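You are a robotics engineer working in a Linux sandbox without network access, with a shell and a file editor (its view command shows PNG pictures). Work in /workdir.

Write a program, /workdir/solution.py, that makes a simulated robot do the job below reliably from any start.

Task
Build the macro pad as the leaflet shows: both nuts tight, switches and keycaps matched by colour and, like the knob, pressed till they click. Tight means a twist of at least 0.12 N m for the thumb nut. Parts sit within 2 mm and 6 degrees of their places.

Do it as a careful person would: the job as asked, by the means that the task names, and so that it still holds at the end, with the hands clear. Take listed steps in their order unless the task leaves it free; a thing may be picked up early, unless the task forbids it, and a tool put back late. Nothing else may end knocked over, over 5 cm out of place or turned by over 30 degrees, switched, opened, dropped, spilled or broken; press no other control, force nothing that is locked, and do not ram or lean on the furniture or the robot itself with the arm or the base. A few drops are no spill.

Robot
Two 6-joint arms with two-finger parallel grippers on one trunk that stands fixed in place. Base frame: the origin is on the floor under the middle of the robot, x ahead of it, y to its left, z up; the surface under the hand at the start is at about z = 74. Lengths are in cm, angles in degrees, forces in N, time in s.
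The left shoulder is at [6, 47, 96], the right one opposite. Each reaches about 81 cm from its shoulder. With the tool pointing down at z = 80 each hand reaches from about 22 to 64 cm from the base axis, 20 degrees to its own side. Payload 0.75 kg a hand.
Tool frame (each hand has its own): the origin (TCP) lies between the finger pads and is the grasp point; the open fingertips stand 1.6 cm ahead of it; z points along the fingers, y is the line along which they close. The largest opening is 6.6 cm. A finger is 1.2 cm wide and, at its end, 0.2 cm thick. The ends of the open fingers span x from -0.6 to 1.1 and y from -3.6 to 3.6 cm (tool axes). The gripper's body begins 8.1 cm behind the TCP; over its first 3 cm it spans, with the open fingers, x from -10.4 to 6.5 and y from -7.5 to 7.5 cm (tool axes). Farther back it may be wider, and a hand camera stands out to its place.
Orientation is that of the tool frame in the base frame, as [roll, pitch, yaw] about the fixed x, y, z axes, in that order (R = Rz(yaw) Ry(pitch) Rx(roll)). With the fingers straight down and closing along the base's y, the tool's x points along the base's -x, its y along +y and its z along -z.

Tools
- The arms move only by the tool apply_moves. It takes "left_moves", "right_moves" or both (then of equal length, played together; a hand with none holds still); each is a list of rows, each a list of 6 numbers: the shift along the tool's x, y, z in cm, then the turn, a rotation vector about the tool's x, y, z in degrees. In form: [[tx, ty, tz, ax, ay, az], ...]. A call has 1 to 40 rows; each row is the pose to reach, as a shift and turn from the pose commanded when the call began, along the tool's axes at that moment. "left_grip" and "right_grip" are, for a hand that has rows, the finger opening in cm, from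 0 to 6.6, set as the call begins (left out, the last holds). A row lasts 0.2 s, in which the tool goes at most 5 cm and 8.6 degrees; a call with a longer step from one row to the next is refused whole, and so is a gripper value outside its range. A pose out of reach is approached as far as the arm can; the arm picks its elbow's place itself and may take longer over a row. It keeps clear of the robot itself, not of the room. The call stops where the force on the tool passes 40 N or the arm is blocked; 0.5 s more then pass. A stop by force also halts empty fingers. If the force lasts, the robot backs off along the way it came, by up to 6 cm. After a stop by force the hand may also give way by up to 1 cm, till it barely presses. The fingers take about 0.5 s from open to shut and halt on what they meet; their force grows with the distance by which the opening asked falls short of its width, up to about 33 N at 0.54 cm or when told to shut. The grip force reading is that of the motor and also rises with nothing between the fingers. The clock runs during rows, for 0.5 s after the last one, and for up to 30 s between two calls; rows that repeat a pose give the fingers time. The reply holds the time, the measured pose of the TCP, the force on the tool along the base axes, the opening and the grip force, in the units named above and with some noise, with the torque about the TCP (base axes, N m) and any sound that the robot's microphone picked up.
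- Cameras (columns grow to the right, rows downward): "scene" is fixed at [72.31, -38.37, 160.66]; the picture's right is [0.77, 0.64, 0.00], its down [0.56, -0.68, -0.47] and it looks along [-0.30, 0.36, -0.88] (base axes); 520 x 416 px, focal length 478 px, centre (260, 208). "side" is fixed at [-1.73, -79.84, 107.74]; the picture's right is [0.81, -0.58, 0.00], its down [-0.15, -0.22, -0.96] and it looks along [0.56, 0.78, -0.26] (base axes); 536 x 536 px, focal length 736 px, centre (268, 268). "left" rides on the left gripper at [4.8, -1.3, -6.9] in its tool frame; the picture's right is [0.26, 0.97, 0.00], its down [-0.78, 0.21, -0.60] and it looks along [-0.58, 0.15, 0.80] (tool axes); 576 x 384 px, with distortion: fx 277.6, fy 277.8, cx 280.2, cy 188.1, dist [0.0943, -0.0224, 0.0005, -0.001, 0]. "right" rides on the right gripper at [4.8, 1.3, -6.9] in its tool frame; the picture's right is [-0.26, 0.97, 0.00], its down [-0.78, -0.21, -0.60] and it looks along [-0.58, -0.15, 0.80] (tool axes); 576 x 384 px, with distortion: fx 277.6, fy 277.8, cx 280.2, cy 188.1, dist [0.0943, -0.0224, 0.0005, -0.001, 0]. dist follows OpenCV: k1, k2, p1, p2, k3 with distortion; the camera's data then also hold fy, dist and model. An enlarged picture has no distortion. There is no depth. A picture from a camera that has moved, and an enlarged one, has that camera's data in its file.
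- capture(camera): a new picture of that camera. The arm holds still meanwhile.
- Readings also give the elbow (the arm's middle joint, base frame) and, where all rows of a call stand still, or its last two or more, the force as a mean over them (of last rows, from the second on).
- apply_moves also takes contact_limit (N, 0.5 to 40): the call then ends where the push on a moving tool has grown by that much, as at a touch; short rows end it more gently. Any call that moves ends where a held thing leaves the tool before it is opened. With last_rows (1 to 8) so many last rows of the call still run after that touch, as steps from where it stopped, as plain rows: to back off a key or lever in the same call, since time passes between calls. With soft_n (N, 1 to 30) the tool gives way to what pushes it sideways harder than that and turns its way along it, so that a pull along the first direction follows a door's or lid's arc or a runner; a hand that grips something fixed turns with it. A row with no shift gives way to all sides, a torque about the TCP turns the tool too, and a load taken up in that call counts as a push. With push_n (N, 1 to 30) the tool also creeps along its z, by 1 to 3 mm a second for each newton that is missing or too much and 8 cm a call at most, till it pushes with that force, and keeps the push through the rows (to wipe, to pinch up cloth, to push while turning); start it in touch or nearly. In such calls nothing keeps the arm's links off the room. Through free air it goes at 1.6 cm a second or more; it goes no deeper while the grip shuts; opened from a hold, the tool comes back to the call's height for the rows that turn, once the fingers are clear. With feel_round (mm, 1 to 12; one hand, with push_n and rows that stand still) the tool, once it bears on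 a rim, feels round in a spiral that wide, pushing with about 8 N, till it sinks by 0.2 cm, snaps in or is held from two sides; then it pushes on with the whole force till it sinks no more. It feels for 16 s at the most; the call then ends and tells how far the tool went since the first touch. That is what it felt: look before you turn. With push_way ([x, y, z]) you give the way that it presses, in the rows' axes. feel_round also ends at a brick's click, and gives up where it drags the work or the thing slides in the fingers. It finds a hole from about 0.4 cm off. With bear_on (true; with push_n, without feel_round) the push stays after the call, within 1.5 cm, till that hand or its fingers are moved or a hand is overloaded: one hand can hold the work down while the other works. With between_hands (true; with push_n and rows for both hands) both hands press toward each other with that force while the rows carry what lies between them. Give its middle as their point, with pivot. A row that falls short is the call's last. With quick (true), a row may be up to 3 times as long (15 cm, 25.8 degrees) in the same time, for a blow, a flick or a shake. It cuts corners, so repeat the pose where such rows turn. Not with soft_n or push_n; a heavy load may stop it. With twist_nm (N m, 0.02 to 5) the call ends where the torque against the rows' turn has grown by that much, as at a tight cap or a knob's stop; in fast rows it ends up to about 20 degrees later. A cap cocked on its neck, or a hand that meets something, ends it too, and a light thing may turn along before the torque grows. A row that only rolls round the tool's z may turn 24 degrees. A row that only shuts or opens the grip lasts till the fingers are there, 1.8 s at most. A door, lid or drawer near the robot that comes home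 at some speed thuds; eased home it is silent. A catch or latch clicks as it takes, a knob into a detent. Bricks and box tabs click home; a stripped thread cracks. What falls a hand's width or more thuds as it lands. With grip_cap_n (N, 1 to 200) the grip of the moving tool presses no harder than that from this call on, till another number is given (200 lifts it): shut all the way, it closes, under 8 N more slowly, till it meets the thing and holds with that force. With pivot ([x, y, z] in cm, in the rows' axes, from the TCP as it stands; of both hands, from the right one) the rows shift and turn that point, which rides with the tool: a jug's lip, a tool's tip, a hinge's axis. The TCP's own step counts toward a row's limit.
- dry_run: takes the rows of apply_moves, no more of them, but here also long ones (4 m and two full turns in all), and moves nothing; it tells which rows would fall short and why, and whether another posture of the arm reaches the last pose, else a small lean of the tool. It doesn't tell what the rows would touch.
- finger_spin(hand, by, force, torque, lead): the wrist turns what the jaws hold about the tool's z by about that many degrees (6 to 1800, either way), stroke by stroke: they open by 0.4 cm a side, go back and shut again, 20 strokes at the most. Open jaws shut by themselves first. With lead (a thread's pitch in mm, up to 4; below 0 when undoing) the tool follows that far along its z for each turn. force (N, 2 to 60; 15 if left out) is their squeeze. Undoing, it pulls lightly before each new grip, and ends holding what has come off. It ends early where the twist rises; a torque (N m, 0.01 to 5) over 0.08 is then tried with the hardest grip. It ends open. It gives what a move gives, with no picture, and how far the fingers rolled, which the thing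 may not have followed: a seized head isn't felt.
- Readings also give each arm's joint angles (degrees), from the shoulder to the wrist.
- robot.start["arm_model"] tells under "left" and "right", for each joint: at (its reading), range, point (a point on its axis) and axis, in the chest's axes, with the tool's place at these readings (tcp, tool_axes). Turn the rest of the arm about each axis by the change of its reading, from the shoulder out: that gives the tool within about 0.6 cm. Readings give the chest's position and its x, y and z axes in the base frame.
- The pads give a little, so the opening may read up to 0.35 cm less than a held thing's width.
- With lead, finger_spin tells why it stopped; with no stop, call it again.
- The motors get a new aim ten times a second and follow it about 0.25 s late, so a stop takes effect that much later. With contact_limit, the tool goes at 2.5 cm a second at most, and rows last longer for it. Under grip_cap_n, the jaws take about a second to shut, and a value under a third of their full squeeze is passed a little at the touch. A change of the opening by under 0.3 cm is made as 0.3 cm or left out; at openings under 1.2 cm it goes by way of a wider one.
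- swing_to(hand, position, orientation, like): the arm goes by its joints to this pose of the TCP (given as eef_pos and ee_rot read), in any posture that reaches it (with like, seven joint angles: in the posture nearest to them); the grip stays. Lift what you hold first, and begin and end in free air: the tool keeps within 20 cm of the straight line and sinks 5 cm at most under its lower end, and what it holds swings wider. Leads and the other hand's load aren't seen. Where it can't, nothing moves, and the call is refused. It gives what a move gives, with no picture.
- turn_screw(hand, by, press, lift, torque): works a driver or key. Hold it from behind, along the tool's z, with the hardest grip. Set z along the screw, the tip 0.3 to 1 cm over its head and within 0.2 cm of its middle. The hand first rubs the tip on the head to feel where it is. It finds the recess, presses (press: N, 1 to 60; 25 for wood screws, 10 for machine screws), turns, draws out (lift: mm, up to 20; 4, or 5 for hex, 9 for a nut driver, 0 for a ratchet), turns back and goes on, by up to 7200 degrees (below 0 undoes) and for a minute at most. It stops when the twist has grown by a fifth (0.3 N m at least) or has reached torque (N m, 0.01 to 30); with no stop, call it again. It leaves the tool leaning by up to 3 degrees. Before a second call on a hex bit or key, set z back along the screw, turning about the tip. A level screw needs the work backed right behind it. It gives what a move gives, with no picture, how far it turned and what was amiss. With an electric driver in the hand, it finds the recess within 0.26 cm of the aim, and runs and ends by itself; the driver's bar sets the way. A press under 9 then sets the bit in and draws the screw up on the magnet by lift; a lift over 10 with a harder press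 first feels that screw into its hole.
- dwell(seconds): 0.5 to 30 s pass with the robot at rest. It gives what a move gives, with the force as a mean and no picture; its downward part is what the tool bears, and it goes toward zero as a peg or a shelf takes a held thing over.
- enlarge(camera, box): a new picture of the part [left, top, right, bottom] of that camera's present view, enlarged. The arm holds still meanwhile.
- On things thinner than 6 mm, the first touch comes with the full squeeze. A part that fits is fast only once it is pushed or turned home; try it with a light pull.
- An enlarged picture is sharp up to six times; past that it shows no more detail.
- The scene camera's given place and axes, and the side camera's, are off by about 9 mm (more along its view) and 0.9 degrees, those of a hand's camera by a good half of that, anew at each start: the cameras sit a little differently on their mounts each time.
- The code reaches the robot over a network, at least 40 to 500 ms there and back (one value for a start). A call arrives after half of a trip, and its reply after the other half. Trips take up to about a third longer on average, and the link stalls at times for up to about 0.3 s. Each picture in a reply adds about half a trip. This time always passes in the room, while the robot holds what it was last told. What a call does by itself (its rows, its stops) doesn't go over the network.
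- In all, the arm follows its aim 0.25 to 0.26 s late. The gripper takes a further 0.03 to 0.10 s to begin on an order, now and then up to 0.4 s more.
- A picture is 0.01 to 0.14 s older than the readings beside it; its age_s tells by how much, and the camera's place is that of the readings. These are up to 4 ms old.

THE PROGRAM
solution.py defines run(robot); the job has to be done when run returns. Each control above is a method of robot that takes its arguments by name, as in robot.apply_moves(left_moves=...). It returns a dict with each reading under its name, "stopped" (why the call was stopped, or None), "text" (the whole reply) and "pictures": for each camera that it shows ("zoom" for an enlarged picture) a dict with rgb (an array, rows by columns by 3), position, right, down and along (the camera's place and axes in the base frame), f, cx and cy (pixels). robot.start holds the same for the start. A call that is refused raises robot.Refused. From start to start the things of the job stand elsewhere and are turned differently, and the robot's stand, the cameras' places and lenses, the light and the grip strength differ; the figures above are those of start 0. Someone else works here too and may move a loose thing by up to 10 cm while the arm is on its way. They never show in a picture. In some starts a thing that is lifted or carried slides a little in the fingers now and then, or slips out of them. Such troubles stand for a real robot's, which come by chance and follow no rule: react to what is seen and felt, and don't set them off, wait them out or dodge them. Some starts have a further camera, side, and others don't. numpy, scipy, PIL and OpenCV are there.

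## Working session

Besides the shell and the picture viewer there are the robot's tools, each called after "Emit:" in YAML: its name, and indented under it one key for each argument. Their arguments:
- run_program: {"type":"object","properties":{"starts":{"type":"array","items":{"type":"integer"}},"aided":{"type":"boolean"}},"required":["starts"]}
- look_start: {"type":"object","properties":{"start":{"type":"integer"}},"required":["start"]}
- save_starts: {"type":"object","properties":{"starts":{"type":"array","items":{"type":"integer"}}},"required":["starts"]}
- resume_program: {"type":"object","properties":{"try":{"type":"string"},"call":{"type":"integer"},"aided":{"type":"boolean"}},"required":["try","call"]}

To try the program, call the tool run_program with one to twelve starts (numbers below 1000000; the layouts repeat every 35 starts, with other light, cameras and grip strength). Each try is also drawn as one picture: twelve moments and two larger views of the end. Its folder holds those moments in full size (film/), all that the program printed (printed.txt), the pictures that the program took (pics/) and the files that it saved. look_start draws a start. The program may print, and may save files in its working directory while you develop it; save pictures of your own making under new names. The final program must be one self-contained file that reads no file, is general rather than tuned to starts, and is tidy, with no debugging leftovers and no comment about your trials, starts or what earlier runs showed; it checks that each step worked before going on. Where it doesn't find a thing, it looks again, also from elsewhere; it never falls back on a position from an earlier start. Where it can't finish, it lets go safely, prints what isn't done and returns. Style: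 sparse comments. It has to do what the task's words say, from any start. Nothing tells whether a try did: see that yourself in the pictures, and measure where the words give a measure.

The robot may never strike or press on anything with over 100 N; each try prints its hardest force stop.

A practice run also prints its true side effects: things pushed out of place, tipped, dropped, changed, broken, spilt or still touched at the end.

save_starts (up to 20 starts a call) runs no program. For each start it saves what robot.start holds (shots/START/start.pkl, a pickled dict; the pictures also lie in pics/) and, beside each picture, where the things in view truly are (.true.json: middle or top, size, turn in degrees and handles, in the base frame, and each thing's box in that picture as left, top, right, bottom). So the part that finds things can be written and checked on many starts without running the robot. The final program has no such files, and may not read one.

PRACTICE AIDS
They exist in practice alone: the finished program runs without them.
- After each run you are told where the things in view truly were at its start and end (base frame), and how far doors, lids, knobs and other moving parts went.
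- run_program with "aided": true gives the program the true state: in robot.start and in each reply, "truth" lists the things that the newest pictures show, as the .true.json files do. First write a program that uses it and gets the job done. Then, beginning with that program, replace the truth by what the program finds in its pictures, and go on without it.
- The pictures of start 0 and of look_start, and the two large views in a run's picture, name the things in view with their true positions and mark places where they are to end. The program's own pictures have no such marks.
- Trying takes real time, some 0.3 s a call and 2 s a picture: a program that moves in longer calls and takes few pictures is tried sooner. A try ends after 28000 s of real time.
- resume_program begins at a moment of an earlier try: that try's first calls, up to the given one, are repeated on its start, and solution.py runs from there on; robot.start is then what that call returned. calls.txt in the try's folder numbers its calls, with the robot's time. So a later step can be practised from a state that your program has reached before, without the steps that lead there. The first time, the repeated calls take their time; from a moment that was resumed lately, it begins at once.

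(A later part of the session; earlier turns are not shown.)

```bash
cd /workdir && cat src/a_math.py src/b_shapes.py
```

```text
import copy
import functools
import itertools

import cv2
import numpy as np
from scipy.spatial import ConvexHull
from scipy.spatial.transform import Rotation

TABLE = 74.0
UP = np.array([0.0, 0.0, 1.0])


# ---------------------------------------------------------------- geometry

def turn(vector):
    return cv2.Rodrigues(np.radians(np.asarray(vector, float)))[0]


def turn_of(R):
    return np.degrees(Rotation.from_matrix(R[:3, :3]).as_rotvec())


def frame(p=(0, 0, 0), R=None):
    M = np.eye(4)
    M[:3, 3] = p
    if R is not None:
        M[:3, :3] = R[:3, :3]
    return M


def flat(x, y, z=TABLE, yaw=0.0):
    return frame((x, y, z), turn((0, 0, yaw)))


def lifted(M, height):
    return frame((0, 0, height)) @ M


def inv(M):
    return frame(-M[:3, :3].T @ M[:3, 3], M[:3, :3].T)


def apply(M, points):
    return np.asarray(points, float) @ M[:3, :3].T + M[:3, 3]


def step(six):
    return frame(six[:3], turn(six[3:]))


def gap(A, B):
    """Shift and turn from A to B, in A's axes."""
    D = inv(A) @ B
    return np.r_[D[:3, 3], turn_of(D)]


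def yaw_of(M):
    return np.degrees(np.arctan2(M[1, 0] - M[0, 1], M[0, 0] + M[1, 1]))


def tilt_of(M):
    return np.degrees(np.arccos(np.clip(M[2, 2], -1, 1)))


def wrap(angle, period=360.0):
    return (angle + period / 2) % period - period / 2


def norm(v):
    return float(np.linalg.norm(v))


def unit(v):
    v = np.asarray(v, float)
    return v / (np.linalg.norm(v, axis=-1, keepdims=True) + 1e-12)


def planar(points):
    """Places on the table, as complex numbers."""
    return np.asarray(points)[..., 0] + 1j * np.asarray(points)[..., 1]


def margin(spots, centre, axis, half):
    """Distance of planar spots from a rectangle."""
    local = (spots - centre) / axis
    return np.hypot(np.maximum(np.abs(local.real) - half[0], 0), np.maximum(np.abs(local.imag) - half[1], 0))
# ---------------------------------------------------------------- shapes of the parts

class Shape:
    """Edges with the normals of their two faces, and convex solids that hide what is behind."""

    def __init__(self):
        self.edges, self.solids, self.arrays = [], [], None
        self.points = np.zeros((0, 3))

    def table(self):
        if self.arrays is None:
            self.arrays = [np.array(column) for column in zip(*self.edges)]
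        return self.arrays

    def line(self, a, b, n1=UP, n2=UP, sharp=True):
        self.edges.append((np.array(a, float), np.array(b, float), n1, n2, sharp))

    def paint(self, ring):
        for a, b in zip(ring, np.roll(ring, -1, 0)):
            self.line(a, b)
        return self

    def solid(self, *rings):
        planes = ConvexHull(np.vstack(rings)).equations
        self.solids.append(np.unique(planes.round(5), axis=0))
        self.points = np.vstack([self.points, *rings])
        return self

    def body(self, *rings, convex=True, foot=True):
        """A body through rings that run anticlockwise, from the bottom up."""
        sides = [unit(np.cross(np.roll(lo + hi, -1, 0) - lo - hi, hi - lo)) for lo, hi in zip(rings, rings[1:])]
        faces = [np.tile(-UP, (len(rings[0]), 1)), *sides, np.tile(UP, (len(rings[0]), 1))]
        for k, ring in enumerate(rings):
            for i, (a, b) in enumerate(zip(ring, np.roll(ring, -1, 0))):
                if k or foot:
                    self.line(a, b, faces[k][i], faces[k + 1][i], faces[k][i] @ faces[k + 1][i] < 0.95)
                if k < len(sides):
                    self.line(a, rings[k + 1][i], sides[k][i - 1], sides[k][i], sides[k][i - 1] @ sides[k][i] < 0.8)
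        return self.solid(*rings) if convex else self

    def joined(self, other, pose, own=True, new=True):
        """Both shapes as one, with the edges of this one, of the new one, or both."""
        shape, R = Shape(), pose[:3, :3]
        edges = [(apply(pose, a), apply(pose, b), R @ n1, R @ n2, sharp) for a, b, n1, n2, sharp in other.edges]
        shape.edges = self.edges * own + edges * new
        shape.solids = self.solids + [planes @ inv(pose) for planes in other.solids]
        shape.points = np.vstack([self.points, apply(pose, other.points)])
        return shape

    def distance(self, points):
        return np.min([(points @ planes[:, :3].T + planes[:, 3]).max(-1) for planes in self.solids], 0)


def polygon(corners, z):
    return np.array([(x, y, z) for x, y in corners], float)


def oblong(x0, x1, y0, y1, z):
    return polygon([(x0, y0), (x1, y0), (x1, y1), (x0, y1)], z)


def square(half, z, at=(0, 0), cut=0.0):
    h, c = half, half - cut
    corners = [(-c, -h), (c, -h), (h, -c), (h, c), (c, h), (-c, h), (-h, c), (-h, -c)]
    return polygon(corners if cut else corners[::2], z) + (*at, 0)


def circle(radius, z, at=(0, 0), sides=24):
    angles = np.linspace(0, 2 * np.pi, sides, endpoint=False)
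    return polygon(zip(at[0] + radius * np.cos(angles), at[1] + radius * np.sin(angles)), z)


SEATS = {'red': (-3.9, 1.6), 'orange': (-1.3, 1.6), 'yellow': (1.3, 1.6), 'green': (-3.9, -1.6),
         'blue': (-1.3, -1.6), 'purple': (1.3, -1.6), 'pink': (3.9, -1.6)}
ENCODER, STUDS = (3.9, 1.6), ((-6.4, 0.0), (6.4, 0.0))
FLOOR, RIM, DECK, STUD_TOP = 1.2, 1.8, 2.3, 3.3
PAD_X, TIP_Z = 0.36, 1.665


def case_shape():
    long, wide, x, y, notch, usb = 7.8, 3.3, 5.36, 2.66, 1.51, (-4.07, -2.95)
    shape = Shape().body(oblong(-long, long, -wide, wide, 0.2), oblong(-long, long, -wide, wide, 0.79))
    shape.solid(oblong(-long, long, -wide, wide, 0.2), oblong(-long, long, -wide, wide, FLOOR))
    for wall in ([(-long, -wide), (-notch, -wide), (-notch, -y), (-x, -y), (-x, y), (usb[0], y), (usb[0], wide), (-long, wide)],
                 [(usb[1], y), (-notch, y), (-notch, wide), (usb[1], wide)],
                 [(long, wide), (notch, wide), (notch, y), (x, y), (x, -y), (notch, -y), (notch, -wide), (long, -wide)]):
        shape.body(polygon(wall, FLOOR), polygon(wall, RIM), convex=False)
    for block in ((-long, -x, -wide, wide), (x, long, -wide, wide), (-long, -notch, -wide, -y), (notch, long, -wide, -y),
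                  (notch, long, y, wide), (usb[1], -notch, y, wide), (-long, usb[0], y, wide)):
        shape.solid(oblong(*block, 0.2), oblong(*block, RIM))
    for x0, x1, side in ((-notch, notch, wide), (-notch, notch, -wide), (*usb, wide)):
        shape.line((x0, side, FLOOR), (x1, side, FLOOR))
    for at in STUDS:
        shape.body(circle(0.25, RIM, at, 12), circle(0.25, 3.18, at, 12), circle(0.15, STUD_TOP, at, 12))
    return shape


def encoder_shape():
    shape = Shape().body(square(0.66, 0.5, ENCODER), square(0.66, 1.17, ENCODER))
    return shape.body(circle(0.3, 1.17, ENCODER, 16), circle(0.3, 2.45, ENCODER, 16), circle(0.22, 2.57, ENCODER, 16))


def board_shape():
    shape = encoder_shape().body(oblong(-5.3, 5.3, -2.6, 2.6, 0.03), oblong(-5.3, 5.3, -2.6, 2.6, 0.5))
    for x, y in SEATS.values():
        for dx, dy in ((0.4, 0), (0, 0.4), (-0.4, 0), (0, -0.4)):
            shape.paint(circle(0.135, 0.5, (x + dx, y + dy), 8))
    return shape.body(oblong(-3.94, -3.12, 2.6, 3.06, 0.06), oblong(-3.94, -3.12, 2.6, 3.06, 0.28))


def plate_shape():
    shape = Shape().body(oblong(-7.4, 7.4, -2.9, 2.9, 0.015), oblong(-7.4, 7.4, -2.9, 2.9, 0.5))
    for at in SEATS.values():
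        shape.paint(square(1.09, 0.5, at))
    for at in STUDS:
        shape.paint(circle(0.288, 0.5, at, 12))
    return shape.paint(square(0.82, 0.5, ENCODER))


def switch_shape():
    shape = Shape().body(square(0.695, 0.08), square(0.695, 0.47)).body(square(0.78, 0.47), square(0.78, 0.59))
    shape.body(square(0.757, 0.59, cut=0.085), square(0.757, 0.85, cut=0.085), square(0.59, 1.15, cut=0.085))
    a, t = 0.2, 0.065
    cross = [(a, -t), (a, t), (t, t), (t, a), (-t, a), (-t, t), (-a, t), (-a, -t), (-t, -t), (-t, -a), (t, -a), (t, -t)]
    shape.body(polygon(cross, 1.15), polygon(cross, 1.5), convex=False, foot=False)
    shape.solid(oblong(-a, a, -t, t, 1.15), oblong(-a, a, -t, t, 1.5)).solid(oblong(-t, t, -a, a, 1.15), oblong(-t, t, -a, a, 1.5))
    return shape.paint(square(0.341, 1.155))


def cap_shape():
    return Shape().body(square(0.9, 0.04, cut=0.077), square(0.9, 0.47, cut=0.077), square(0.707, 1.15, cut=0.072))


def nut_shape():
    shape = Shape().body(circle(0.89, 0.05), circle(0.89, 0.925), circle(0.844, 1.0))
    return shape.paint(circle(0.289, 1.0, sides=12))


def knob_shape():
    shape = Shape().body(circle(0.95, 0.05), circle(0.95, 1.28))
    return shape.body(circle(0.925, 1.28), circle(0.925, 1.46), circle(0.848, 1.55), foot=False)


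def finger_shape(opening, extra=0.0):
    shape, grow = Shape(), np.array([-extra, extra])
    for side in (1, -1):
        root, tip = (sorted(side * (opening / 2 + grow + y)) for y in ((0.551, 2.781), (-0.004, 0.175)))
        shape.body(oblong(*grow + (-2.158, 1.997), *root, -4.1), oblong(*grow + (-0.132, 0.862), *tip, TIP_Z + extra))
    shape.edges = [(*edge[:4], False) for edge in shape.edges if max(edge[0][2], edge[1][2]) > 0]
    return shape


SHAPES = {'case': case_shape(), 'board': board_shape(), 'plate': plate_shape(), 'switch': switch_shape(),
          'cap': cap_shape(), 'nut': nut_shape(), 'knob': knob_shape(), 'encoder': encoder_shape(),
          'tray': Shape().solid(oblong(-6.5, 6.5, -12.2, 12.2, 0), oblong(-6.5, 6.5, -12.2, 12.2, 1.3))}
```

```bash
cd /workdir && cat src/c_fit.py src/d_arm.py
```

```text
# ---------------------------------------------------------------- fitting shapes to pictures

class Picture:
    def __init__(self, data):
        self.rgb = np.ascontiguousarray(data['rgb'])
        self.f, self.c = data['f'], np.array([data['cx'], data['cy']]) - 0.5
        self.size = np.array(self.rgb.shape[1::-1])
        gain = np.clip(150 / (np.percentile(self.rgb[::4, ::4].max(2), 80) + 1), 1, 3)
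        smooth = cv2.GaussianBlur(np.minimum(self.rgb * np.float32(gain / 255), 1), (0, 0), 0.7)
        self.lab = cv2.cvtColor(smooth, cv2.COLOR_RGB2Lab)
        self.blockers, self.maps = [], {}

    def project(self, points):
        return self.f * points[..., :2] / np.maximum(points[..., 2:], 0.1) + self.c

    def ray(self, pixel):
        pixel = np.asarray(pixel, float)
        return np.concatenate([(pixel - self.c) / self.f, np.ones(pixel.shape[:-1] + (1,))], -1)

    def inside(self, pixels, margin=0):
        return np.all((pixels >= margin) & (pixels <= self.size - 1 - margin), -1)

    def read(self, pixels, image=None):
        maps = np.asarray(pixels, np.float32).reshape(len(pixels), -1, 2)
        values = cv2.remap(self.lab if image is None else image, maps, None, cv2.INTER_LINEAR,
                           borderMode=cv2.BORDER_REPLICATE)
        return values.reshape(np.shape(pixels)[:-1] + values.shape[2:])


def hidden(points, blockers, slack=0.03):
    """Which points (camera frame) lie behind one of the (shape, pose) pairs."""
    out = np.zeros(len(points), bool)
    for shape, pose in blockers:
        back = inv(pose)
        eye, rays = back[:3, 3], points @ back[:3, :3].T
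        for planes in shape.solids:
            room = -(planes[:, :3] @ eye + planes[:, 3] + slack)
            rate = rays @ planes[:, :3].T
            hit = room / np.where(np.abs(rate) < 1e-9, 1e-9, rate)
            enter = np.where(rate < 0, hit, 0).max(1)
            leave = np.where(rate >= 0, hit, 1).min(1)
            out |= enter < np.minimum(leave, 1)
    return out


def outline(pic, shape, pose, spacing=5.0, blockers=()):
    """Sample points on the edges that the picture should show, with their edge's number."""
    a, b, n1, n2, sharp = shape.table()
    eye = inv(pose)[:3, 3]
    sight = unit(eye - (a + b) / 2)
    f1, f2 = (n1 * sight).sum(1), (n2 * sight).sum(1)
    shown = np.flatnonzero((np.maximum(f1, f2) > np.where(sharp, 0.08, 0)) & (sharp | (f1 * f2 <= 0)))
    length = np.linalg.norm(pic.project(apply(pose, a[shown])) - pic.project(apply(pose, b[shown])), axis=1)
    total = np.cumsum(np.minimum(length, 3000))
    marks = np.arange(spacing / 2, total[-1] if len(total) else 0, spacing)
    slot = np.searchsorted(total, marks)
    edge = shown[slot]
    share = (total[slot] - marks) / np.minimum(length, 3000)[slot]
    points = a[edge] + (b - a)[edge] * share[:, None]
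    seen = apply(pose, points)
    keep = pic.inside(pic.project(seen), 3) & (seen[:, 2] > 1)
    keep[keep] = ~hidden(seen[keep], [(shape, pose), *pic.blockers, *blockers])
    return points[keep], unit(b - a)[edge[keep]], edge[keep]


def across(pic, pose, points, tangents):
    pixels = pic.project(apply(pose, points))
    along = unit(pic.project(apply(pose, points + 0.01 * tangents)) - pixels)
    return pixels, along, np.c_[-along[:, 1], along[:, 0]]


def find_edges(pic, pixels, along, normal, reach, count=3):
    """The strongest colour steps across each sample: their offsets and strengths."""
    stride = max(1.0, reach / 14)
    offsets = np.arange(-np.ceil(reach / stride) - 2, np.ceil(reach / stride) + 3) * stride
    grid = (pixels[:, None, None] + offsets[None, :, None, None] * normal[:, None, None]
            + np.array([-2.0, 0, 2.0])[None, None, :, None] * along[:, None, None])
    profile = pic.read(grid).mean(2) * (0.8, 1, 1)
    slope = np.linalg.norm(profile[:, 2:] - profile[:, :-2], axis=2)
    left, mid, right = slope[:, :-2], slope[:, 1:-1], slope[:, 2:]
    peak = np.where((mid >= left) & (mid > right), mid, 0)
    fine = offsets[2:-2] + stride * np.clip(0.5 * (left - right) / np.minimum(left + right - 2 * mid, -1e-6), -0.5, 0.5)
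    best = np.argsort(-peak, 1)[:, :count]
    return np.take_along_axis(fine, best, 1), np.take_along_axis(peak, best, 1)


class Fit:
    def __init__(self, pose, info=None, score=0.0, count=0):
        self.pose, self.info, self.score, self.count = pose, info, score, count

    def turned(self, angle):
        both = np.kron(np.eye(2), turn((0, 0, angle)))
        return Fit(self.pose @ flat(0, 0, 0, angle), both.T @ self.info @ both, self.score, self.count)


def fit(pic, shape, pose, spread, reach=0.3, blockers=(), prior=None, spacing=5.0):
    """Refine a pose (camera frame). Spread: how far it may lie from the prior, in its own axes."""
    prior = pose if prior is None else prior
    stiff = np.diag(1 / np.asarray(spread, float) ** 2)
    scale = pic.f / norm(pose[:3, 3])
    last = max(2.5, 0.035 * scale)
    span = max(reach * scale, last)
    for span in np.geomspace(span, last, 2 + int(np.log(span / last) / 0.45)):
        points, tangents, _ = outline(pic, shape, pose, spacing, blockers)
        if len(points) < 12:
            return Fit(pose)
        pixels, along, normal = across(pic, pose, points, tangents)
        offset, strength = find_edges(pic, pixels, along, normal, span)
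        trust = strength ** 2 / (strength ** 2 + 9.0) * (strength / (strength.max(1, keepdims=True) + 1e-6)) ** 0.5
        target = (pixels * normal).sum(1)[:, None] + offset
        for width in np.array([0.6, 0.45, 0.35, 0.3]) * span:
            seen = apply(pose, points)
            miss = target - (pic.project(seen) * normal).sum(1)[:, None]
            weight = trust * np.exp(-0.5 * (miss / width) ** 2)
            weight = weight / (weight.sum(1, keepdims=True) + 0.15)
            pull = pic.f / seen[:, 2:] * np.c_[normal, -(normal * seen[:, :2]).sum(1) / seen[:, 2]] @ pose[:3, :3]
            J = np.c_[pull, np.radians(np.cross(points, pull))]
            noise = (2.0 * width) ** 2 * max(1.0, len(points) / 150)
            info = (J * weight.sum(1)[:, None]).T @ J / noise
            push = J.T @ (weight * miss).sum(1) / noise + stiff @ gap(pose, prior)
            pose = pose @ step(np.linalg.solve(info + stiff, push))
    match = (trust * np.exp(-0.5 * (miss / (0.5 * last)) ** 2)).max(1)
    return Fit(pose, info, float(match.mean()), len(points))


def edge_maps(pic, shrink):
    """Edge strength across each of eight directions, saturated and widened."""
    small = cv2.resize(pic.lab, None, fx=1 / shrink, fy=1 / shrink, interpolation=cv2.INTER_AREA) * np.float32((0.8, 1, 1))
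    gx, gy = (cv2.Sobel(small, cv2.CV_32F, *d, scale=0.25) for d in ((1, 0), (0, 1)))
    xx, xy, yy = (gx * gx).sum(2), (gx * gy).sum(2), (gy * gy).sum(2)
    maps = []
    for angle in np.arange(8) * np.pi / 8:
        power = xx * np.cos(angle) ** 2 + xy * np.sin(2 * angle) + yy * np.sin(angle) ** 2
        share = (power / (xx + yy + 1e-6)) ** 3
        maps.append(cv2.GaussianBlur((share * power / (power + 30)).astype(np.float32), (0, 0), 0.8))
    return np.array(maps)


def search(pic, shape, poses, radius, spread, grain=0.1, tries=3, blockers=()):
    """Slide the outlines of the poses over the picture; refine the best places. Best fit first."""
    scale = pic.f / norm(poses[0][:3, 3])
    shrink = max(1.0, round(2 * grain * scale) / 2)
    n = int(np.ceil(radius * scale / shrink))
    if shrink not in pic.maps:
        pic.maps[shrink] = edge_maps(pic, shrink)
    maps = np.pad(pic.maps[shrink], ((0, 0), (n + 1, n + 1), (n + 1, n + 1)))
    windows = np.lib.stride_tricks.sliding_window_view(maps, (2 * n + 1, 2 * n + 1), (1, 2))
    peaks = []
    for pose in poses:
        points, tangents, _ = outline(pic, shape, pose, 2.5 * shrink, blockers)
        if len(points) < 12:
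            continue
        pixels, _, normal = across(pic, pose, points, tangents)
        u, v = np.round((pixels + 0.5) / shrink + 0.5).astype(int).T
        way = np.round(np.arctan2(normal[:, 1], normal[:, 0]) * 8 / np.pi).astype(int) % 8
        score = windows[way, v, u].mean(0)
        rows, columns = np.nonzero(score >= cv2.dilate(score, np.ones((5, 5))))
        for k in np.argsort(-score[rows, columns])[:tries]:
            sight = pic.ray(pic.project(pose[:3, 3]) + shrink * (np.array([columns[k], rows[k]]) - n))
            peaks.append((score[rows[k], columns[k]], len(points), frame(unit(sight) * norm(pose[:3, 3]), pose)))
    usual = np.median([peak[1] for peak in peaks] or [1])
    peaks.sort(key=lambda peak: -peak[0] * min(1, peak[1] / usual))
    fits = [fit(pic, shape, pose, spread, 2.5 * grain, blockers) for _, _, pose in peaks[:tries]]
    return sorted(fits, key=lambda f: -f.score) or [Fit(poses[0])]




# ---------------------------------------------------------------- the arms

AXES = (2, 1, 1, 2, 1, 2)
LINKS = ((0, 0, 0), (0, 0, 0), (5.955, 0, 30), (0, 0, 30), (0, 0, 0), (0, 0, 0))
HAND = 20.0
LOWEST, HIGHEST = np.array([-120, -95, 22, -100, 12, -168.0]), np.array([120, 67.5, 165, 100, 120, 168.0])
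PLAY = np.array([0.28, 0.68, 0.3, 0.05, 0.03, 0.25])
GIVE = np.array([0, 0.2, 0.2, 0, 0, 0])
MOUNT = {'left': frame((4.8, -1.3, -6.9), turn((-31.15, -24.0, 72.5))),
         'right': frame((4.8, 1.3, -6.9), turn((-25.66, -33.42, 100.83)))}
DOWN = np.diag([-1.0, 1.0, -1.0, 1.0])


class Trouble(Exception):
    pass


def downward(point, yaw=0.0, lean=0.0):
    """A tool pose; at yaw 0 the camera is on the side of -x and a lean points the fingers toward +x."""
    return frame(point, turn((0, 0, yaw)) @ turn((0, -lean, 0))) @ DOWN


def loads(q):
    """How each of three flex terms bends the joints."""
    a = np.radians(q)
    upper, fore = np.sin(a[1] + 0.196), np.sin(a[1] + a[2])
    hand = fore * np.cos(a[4]) + np.cos(a[1] + a[2]) * np.sin(a[4]) * np.cos(a[3])
    out = np.zeros((6, 3))
    out[1, 0], out[2, 1], out[4, 2] = upper + 0.6 * fore + 0.15 * hand, fore + 0.3 * hand, hand
    return out


def sag(q):
    return np.array([0, -0.9 * loads(q)[1, 0], -0.55, 0, 0, 0])


class Arm:
    """One arm. Poses are true ones: errors holds its joint offsets, flex and camera mount."""

    def __init__(self, robot, state, hand):
        self.robot, self.state, self.hand = robot, state, hand
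        side = 1 if hand == 'right' else -1
        self.signs = np.array([side, 1, 1, side, 1, side])
        self.shoulder = np.array([6.0, -47.0 * side, 96.0])
        self.lens = state['pictures'][hand]
        self.errors, self.lag, self.white = np.zeros(15), np.zeros(6), np.zeros(2)
        self.parked = self.clicked = False

    def call(self, name, **arguments):
        reply = getattr(self.robot, name)(**arguments)
        self.state.update(reply)
        self.clicked |= any(line.startswith('heard') and ('snap' in line or 'click' in line)
                            for line in reply['text'].splitlines())
        return reply

    def reading(self, name):
        return np.array(self.state[f'{self.hand}_{name}'], float)

    def chain(self, q):
        frames = [frame(self.shoulder)]
        for axis, link, angle in zip(AXES, LINKS, q * self.signs):
            frames.append(frames[-1] @ frame(link, turn(np.eye(3)[axis] * angle)))
        return frames[1:] + [frames[-1] @ frame((0, 0, HAND))]

    def rates(self, frames, pose):
        """Shift and turn of a pose that rides on the hand, in its own axes, per degree of each joint."""
        axes = np.array([F[:3, k] for F, k in zip(frames, AXES)]) * self.signs[:, None]
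        levers = pose[:3, 3] - np.array([F[:3, 3] for F in frames[:6]])
        return np.c_[np.radians(np.cross(axes, levers)) @ pose[:3, :3], axes @ pose[:3, :3]].T

    def joints(self):
        """The joint readings, sharpened by the finer reading of the TCP."""
        q = np.delete(self.reading('joint angles'), 2)
        frames = self.chain(q)
        read = frame(self.reading('eef_pos'), Rotation.from_euler('xyz', self.reading('ee_rot'), True).as_matrix())
        weight = np.array([5, 5, 5, 1, 1, 1.0])
        A = np.r_[self.rates(frames, frames[-1]) * weight[:, None], np.eye(6)]
        return q + np.linalg.lstsq(A, np.r_[gap(frames[-1], read) * weight, np.zeros(6)], rcond=None)[0]

    def bend(self, q):
        return self.errors[:6] + loads(q) @ self.errors[6:9]

    def tool(self, q=None):
        q = self.joints() if q is None else q
        return self.chain(q + self.bend(q))[-1]

    def mount(self):
        return MOUNT[self.hand] @ step(self.errors[9:])

    def solve(self, pose):
        """Joint readings that put the tool at a pose; None if it is out of reach."""
        wrist = pose[:3, 3] - HAND * pose[:3, 2] - self.shoulder
        out, upper, fore = np.hypot(*wrist[:2]), norm(LINKS[2]), norm(LINKS[3])
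        cosine = (wrist @ wrist - upper ** 2 - fore ** 2) / (2 * upper * fore)
        if abs(cosine) >= 1:
            return None
        elbow, kink = np.arccos(cosine), np.arctan2(LINKS[2][0], LINKS[2][2])
        rise = np.arctan2(out, wrist[2]) - np.arctan2(fore * np.sin(elbow), upper + fore * cosine)
        q = np.degrees([np.arctan2(wrist[1], wrist[0]), rise - kink, elbow + kink])
        W = (turn((0, 0, q[0])) @ turn((0, q[1] + q[2], 0))).T @ pose[:3, :3]
        q = np.r_[q, np.degrees([np.arctan2(W[1, 2], W[0, 2]), np.arccos(np.clip(W[2, 2], -1, 1)),
                                 np.arctan2(W[2, 1], -W[2, 0])])] * self.signs
        q = q - self.bend(q - self.bend(q))
        return q if np.all((q > LOWEST) & (q < HIGHEST)) else None

    def bearing(self, point):
        return np.degrees(np.arctan2(point[1] - self.shoulder[1], point[0] - self.shoulder[0]))

    def reach(self, spots):
        return np.abs(spots - planar(self.shoulder))

    def vantage(self, point, distance, yaw, slant):
        """The tool's pose from which a point shows above the fingers."""
        ray = turn((0, 0, self.bearing(point))) @ turn((0, -slant, 0)) @ -UP
        down = unit(np.cross(ray, turn((0, 0, yaw))[:, 1]))
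        camera = frame(point - distance * ray, np.c_[np.cross(down, ray), down, ray] @ turn((-23.7, 0, 0)))
        return camera @ inv(self.mount())

    def play(self, path, grip=None, hold=0, loaded=False, **options):
        """Run the joints through a path, one row each, aiming ahead by their sag and friction."""
        before = last = self.joints()
        start, rows, way = self.chain(before + sag(before) + self.lag)[-1], [], np.zeros(6)
        for q in path:
            way, last = np.clip(way + (q - last) / 0.12, -1, 1), q
            aim = q + sag(q) + PLAY * way
            rows.append(gap(start, self.chain(aim)[-1]).tolist())
        count = int(max(norm(rows[0][:3]) / 2.5, norm(rows[0][3:]) / 8.4)) + 1
        rows[:1] = np.linspace(np.zeros(6), rows[0], min(count, 6) + 1)[1:].tolist()
        options[f'{self.hand}_moves'] = rows + rows[-1:] * hold
        if grip is not None:
            options[f'{self.hand}_grip'] = float(np.clip(grip, 0, 6.6))
        reply = self.call('apply_moves', **options)
        now = self.joints()
        lag = aim - now - sag(now)
        due = np.where(np.abs(now - before) > 0.5, PLAY * way, np.clip(lag, -PLAY, PLAY))
        self.lag = due if reply['stopped'] else lag if loaded else due + np.clip(0.6 * (lag - due), -0.25, 0.25)
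        return reply

    def stay(self, grip=None, rows=1, **options):
        options[f'{self.hand}_moves'] = [[0.0] * 6] * rows
        if grip is not None:
            options[f'{self.hand}_grip'] = float(np.clip(grip, 0, 6.6))
        return self.call('apply_moves', **options)

    def lean(self, force):
        """Bear down harder by a force, straight, through the give of the shoulder and the elbow."""
        q = self.joints()
        frames = self.chain(q)
        sink = frames[-1][2, :3] @ self.rates(frames, frames[-1])[:3]
        first = q + sag(q) + self.lag
        aim = first - GIVE * np.degrees(sink) / 100 * force
        hop = gap(self.chain(first)[-1], self.chain(aim)[-1])
        reply = self.call('apply_moves', **{f'{self.hand}_moves': [(hop * s).tolist() for s in (0.33, 0.67, 1, 1)]})
        now = self.joints()
        self.lag = -sag(now) if reply['stopped'] else aim - now - sag(now)
        return reply

    def line(self, start, end, pace=2.0):
        """Joints along the straight line between two poses."""
        hop = gap(start, end)
        path = [self.solve(start @ step(hop * s)) for s in easing(max(norm(hop[:3]) / pace, norm(hop[3:]) / 5))]
        if path[-1] is None:
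            raise Trouble(f'the {self.hand} hand cannot reach {end[:3, 3].round(1)}')
        return [q for q in path if q is not None]

    def slide(self, pose, pace=2.0, **options):
        return self.follow(self.line(self.tool(), pose, pace), **options)

    def follow(self, path, **options):
        for k in range(0, len(path), 34):
            reply = self.play(path[k:k + 34], **options)
            if reply['stopped']:
                break
        return reply

    def miss(self, pose, point):
        """Where a point of the tool has yet to go, in base axes, and the turn that is left."""
        here = self.tool() @ frame(point)
        return apply(pose, point) - here[:3, 3], gap(here, pose)[3:]

    def nudge(self, pose, point, drop, **options):
        """One step: down, and sideways onto a pose by the wrist, which sticks least, unless that is far off."""
        q, (off, twist) = self.joints(), self.miss(pose, point)
        frames = self.chain(q + self.bend(q))
        here = frames[-1] @ frame(point)
        J = self.rates(frames, here)
        J[:3] = here[:3, :3] @ J[:3]
        if norm(off[:2]) > 0.3 or norm(twist[:2]) > 1.3:
            change = np.linalg.solve(J, np.r_[off[:2], -drop, twist])
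        else:
            weight = np.array([30, 30, 0, 1, 1, 3])
            change = np.linalg.solve(J, np.r_[0, 0, -drop, 0, 0, 0])
            change[3:] += np.linalg.lstsq(J[:, 3:] * weight[:, None], np.r_[off, twist] * weight, rcond=None)[0]
        reply = self.play([q + change * 0.6, q + change], **options)
        if reply['stopped']:
            raise Trouble(reply['stopped'])

    def settle(self, pose, point=(PAD_X, 0, TIP_Z), side=0.1, height=0.2):
        for _ in range(4):
            off, twist = self.miss(pose, point)
            if norm(off[:2]) < side and abs(off[2]) < height and norm(twist[:2]) < 1.3 and abs(twist[2]) < 0.6:
                break
            self.nudge(pose, point, -off[2] * (abs(off[2]) > height))

    def sink(self, pose, point=(PAD_X, 0, TIP_Z), near=0.08):
        """Step down to a pose, or till something bears the tool; how far above the pose it ends."""
        height, extra, free = -self.miss(pose, point)[0][2], 0.0, 3.0
        for _ in range(16):
            if height < near:
                break
            self.nudge(pose, point, min(height, 0.22) + extra, loaded=True)
            before, height = height, -self.miss(pose, point)[0][2]
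            force = self.reading('wrist_force')[2]
            if before - height < 0.08:
                if force > free + 3:
                    break
                extra += 0.07
        return height


def easing(need):
    """Shares of the way for rows that start and end gently and are at most 1 / need long."""
    count = int(np.ceil(need)) + 3
    speed = np.minimum(np.minimum(np.arange(1, count + 1) / 2, np.arange(count, 0, -1) ** 1.5 / 6), 1)
    return np.cumsum(speed) / speed.sum()
```

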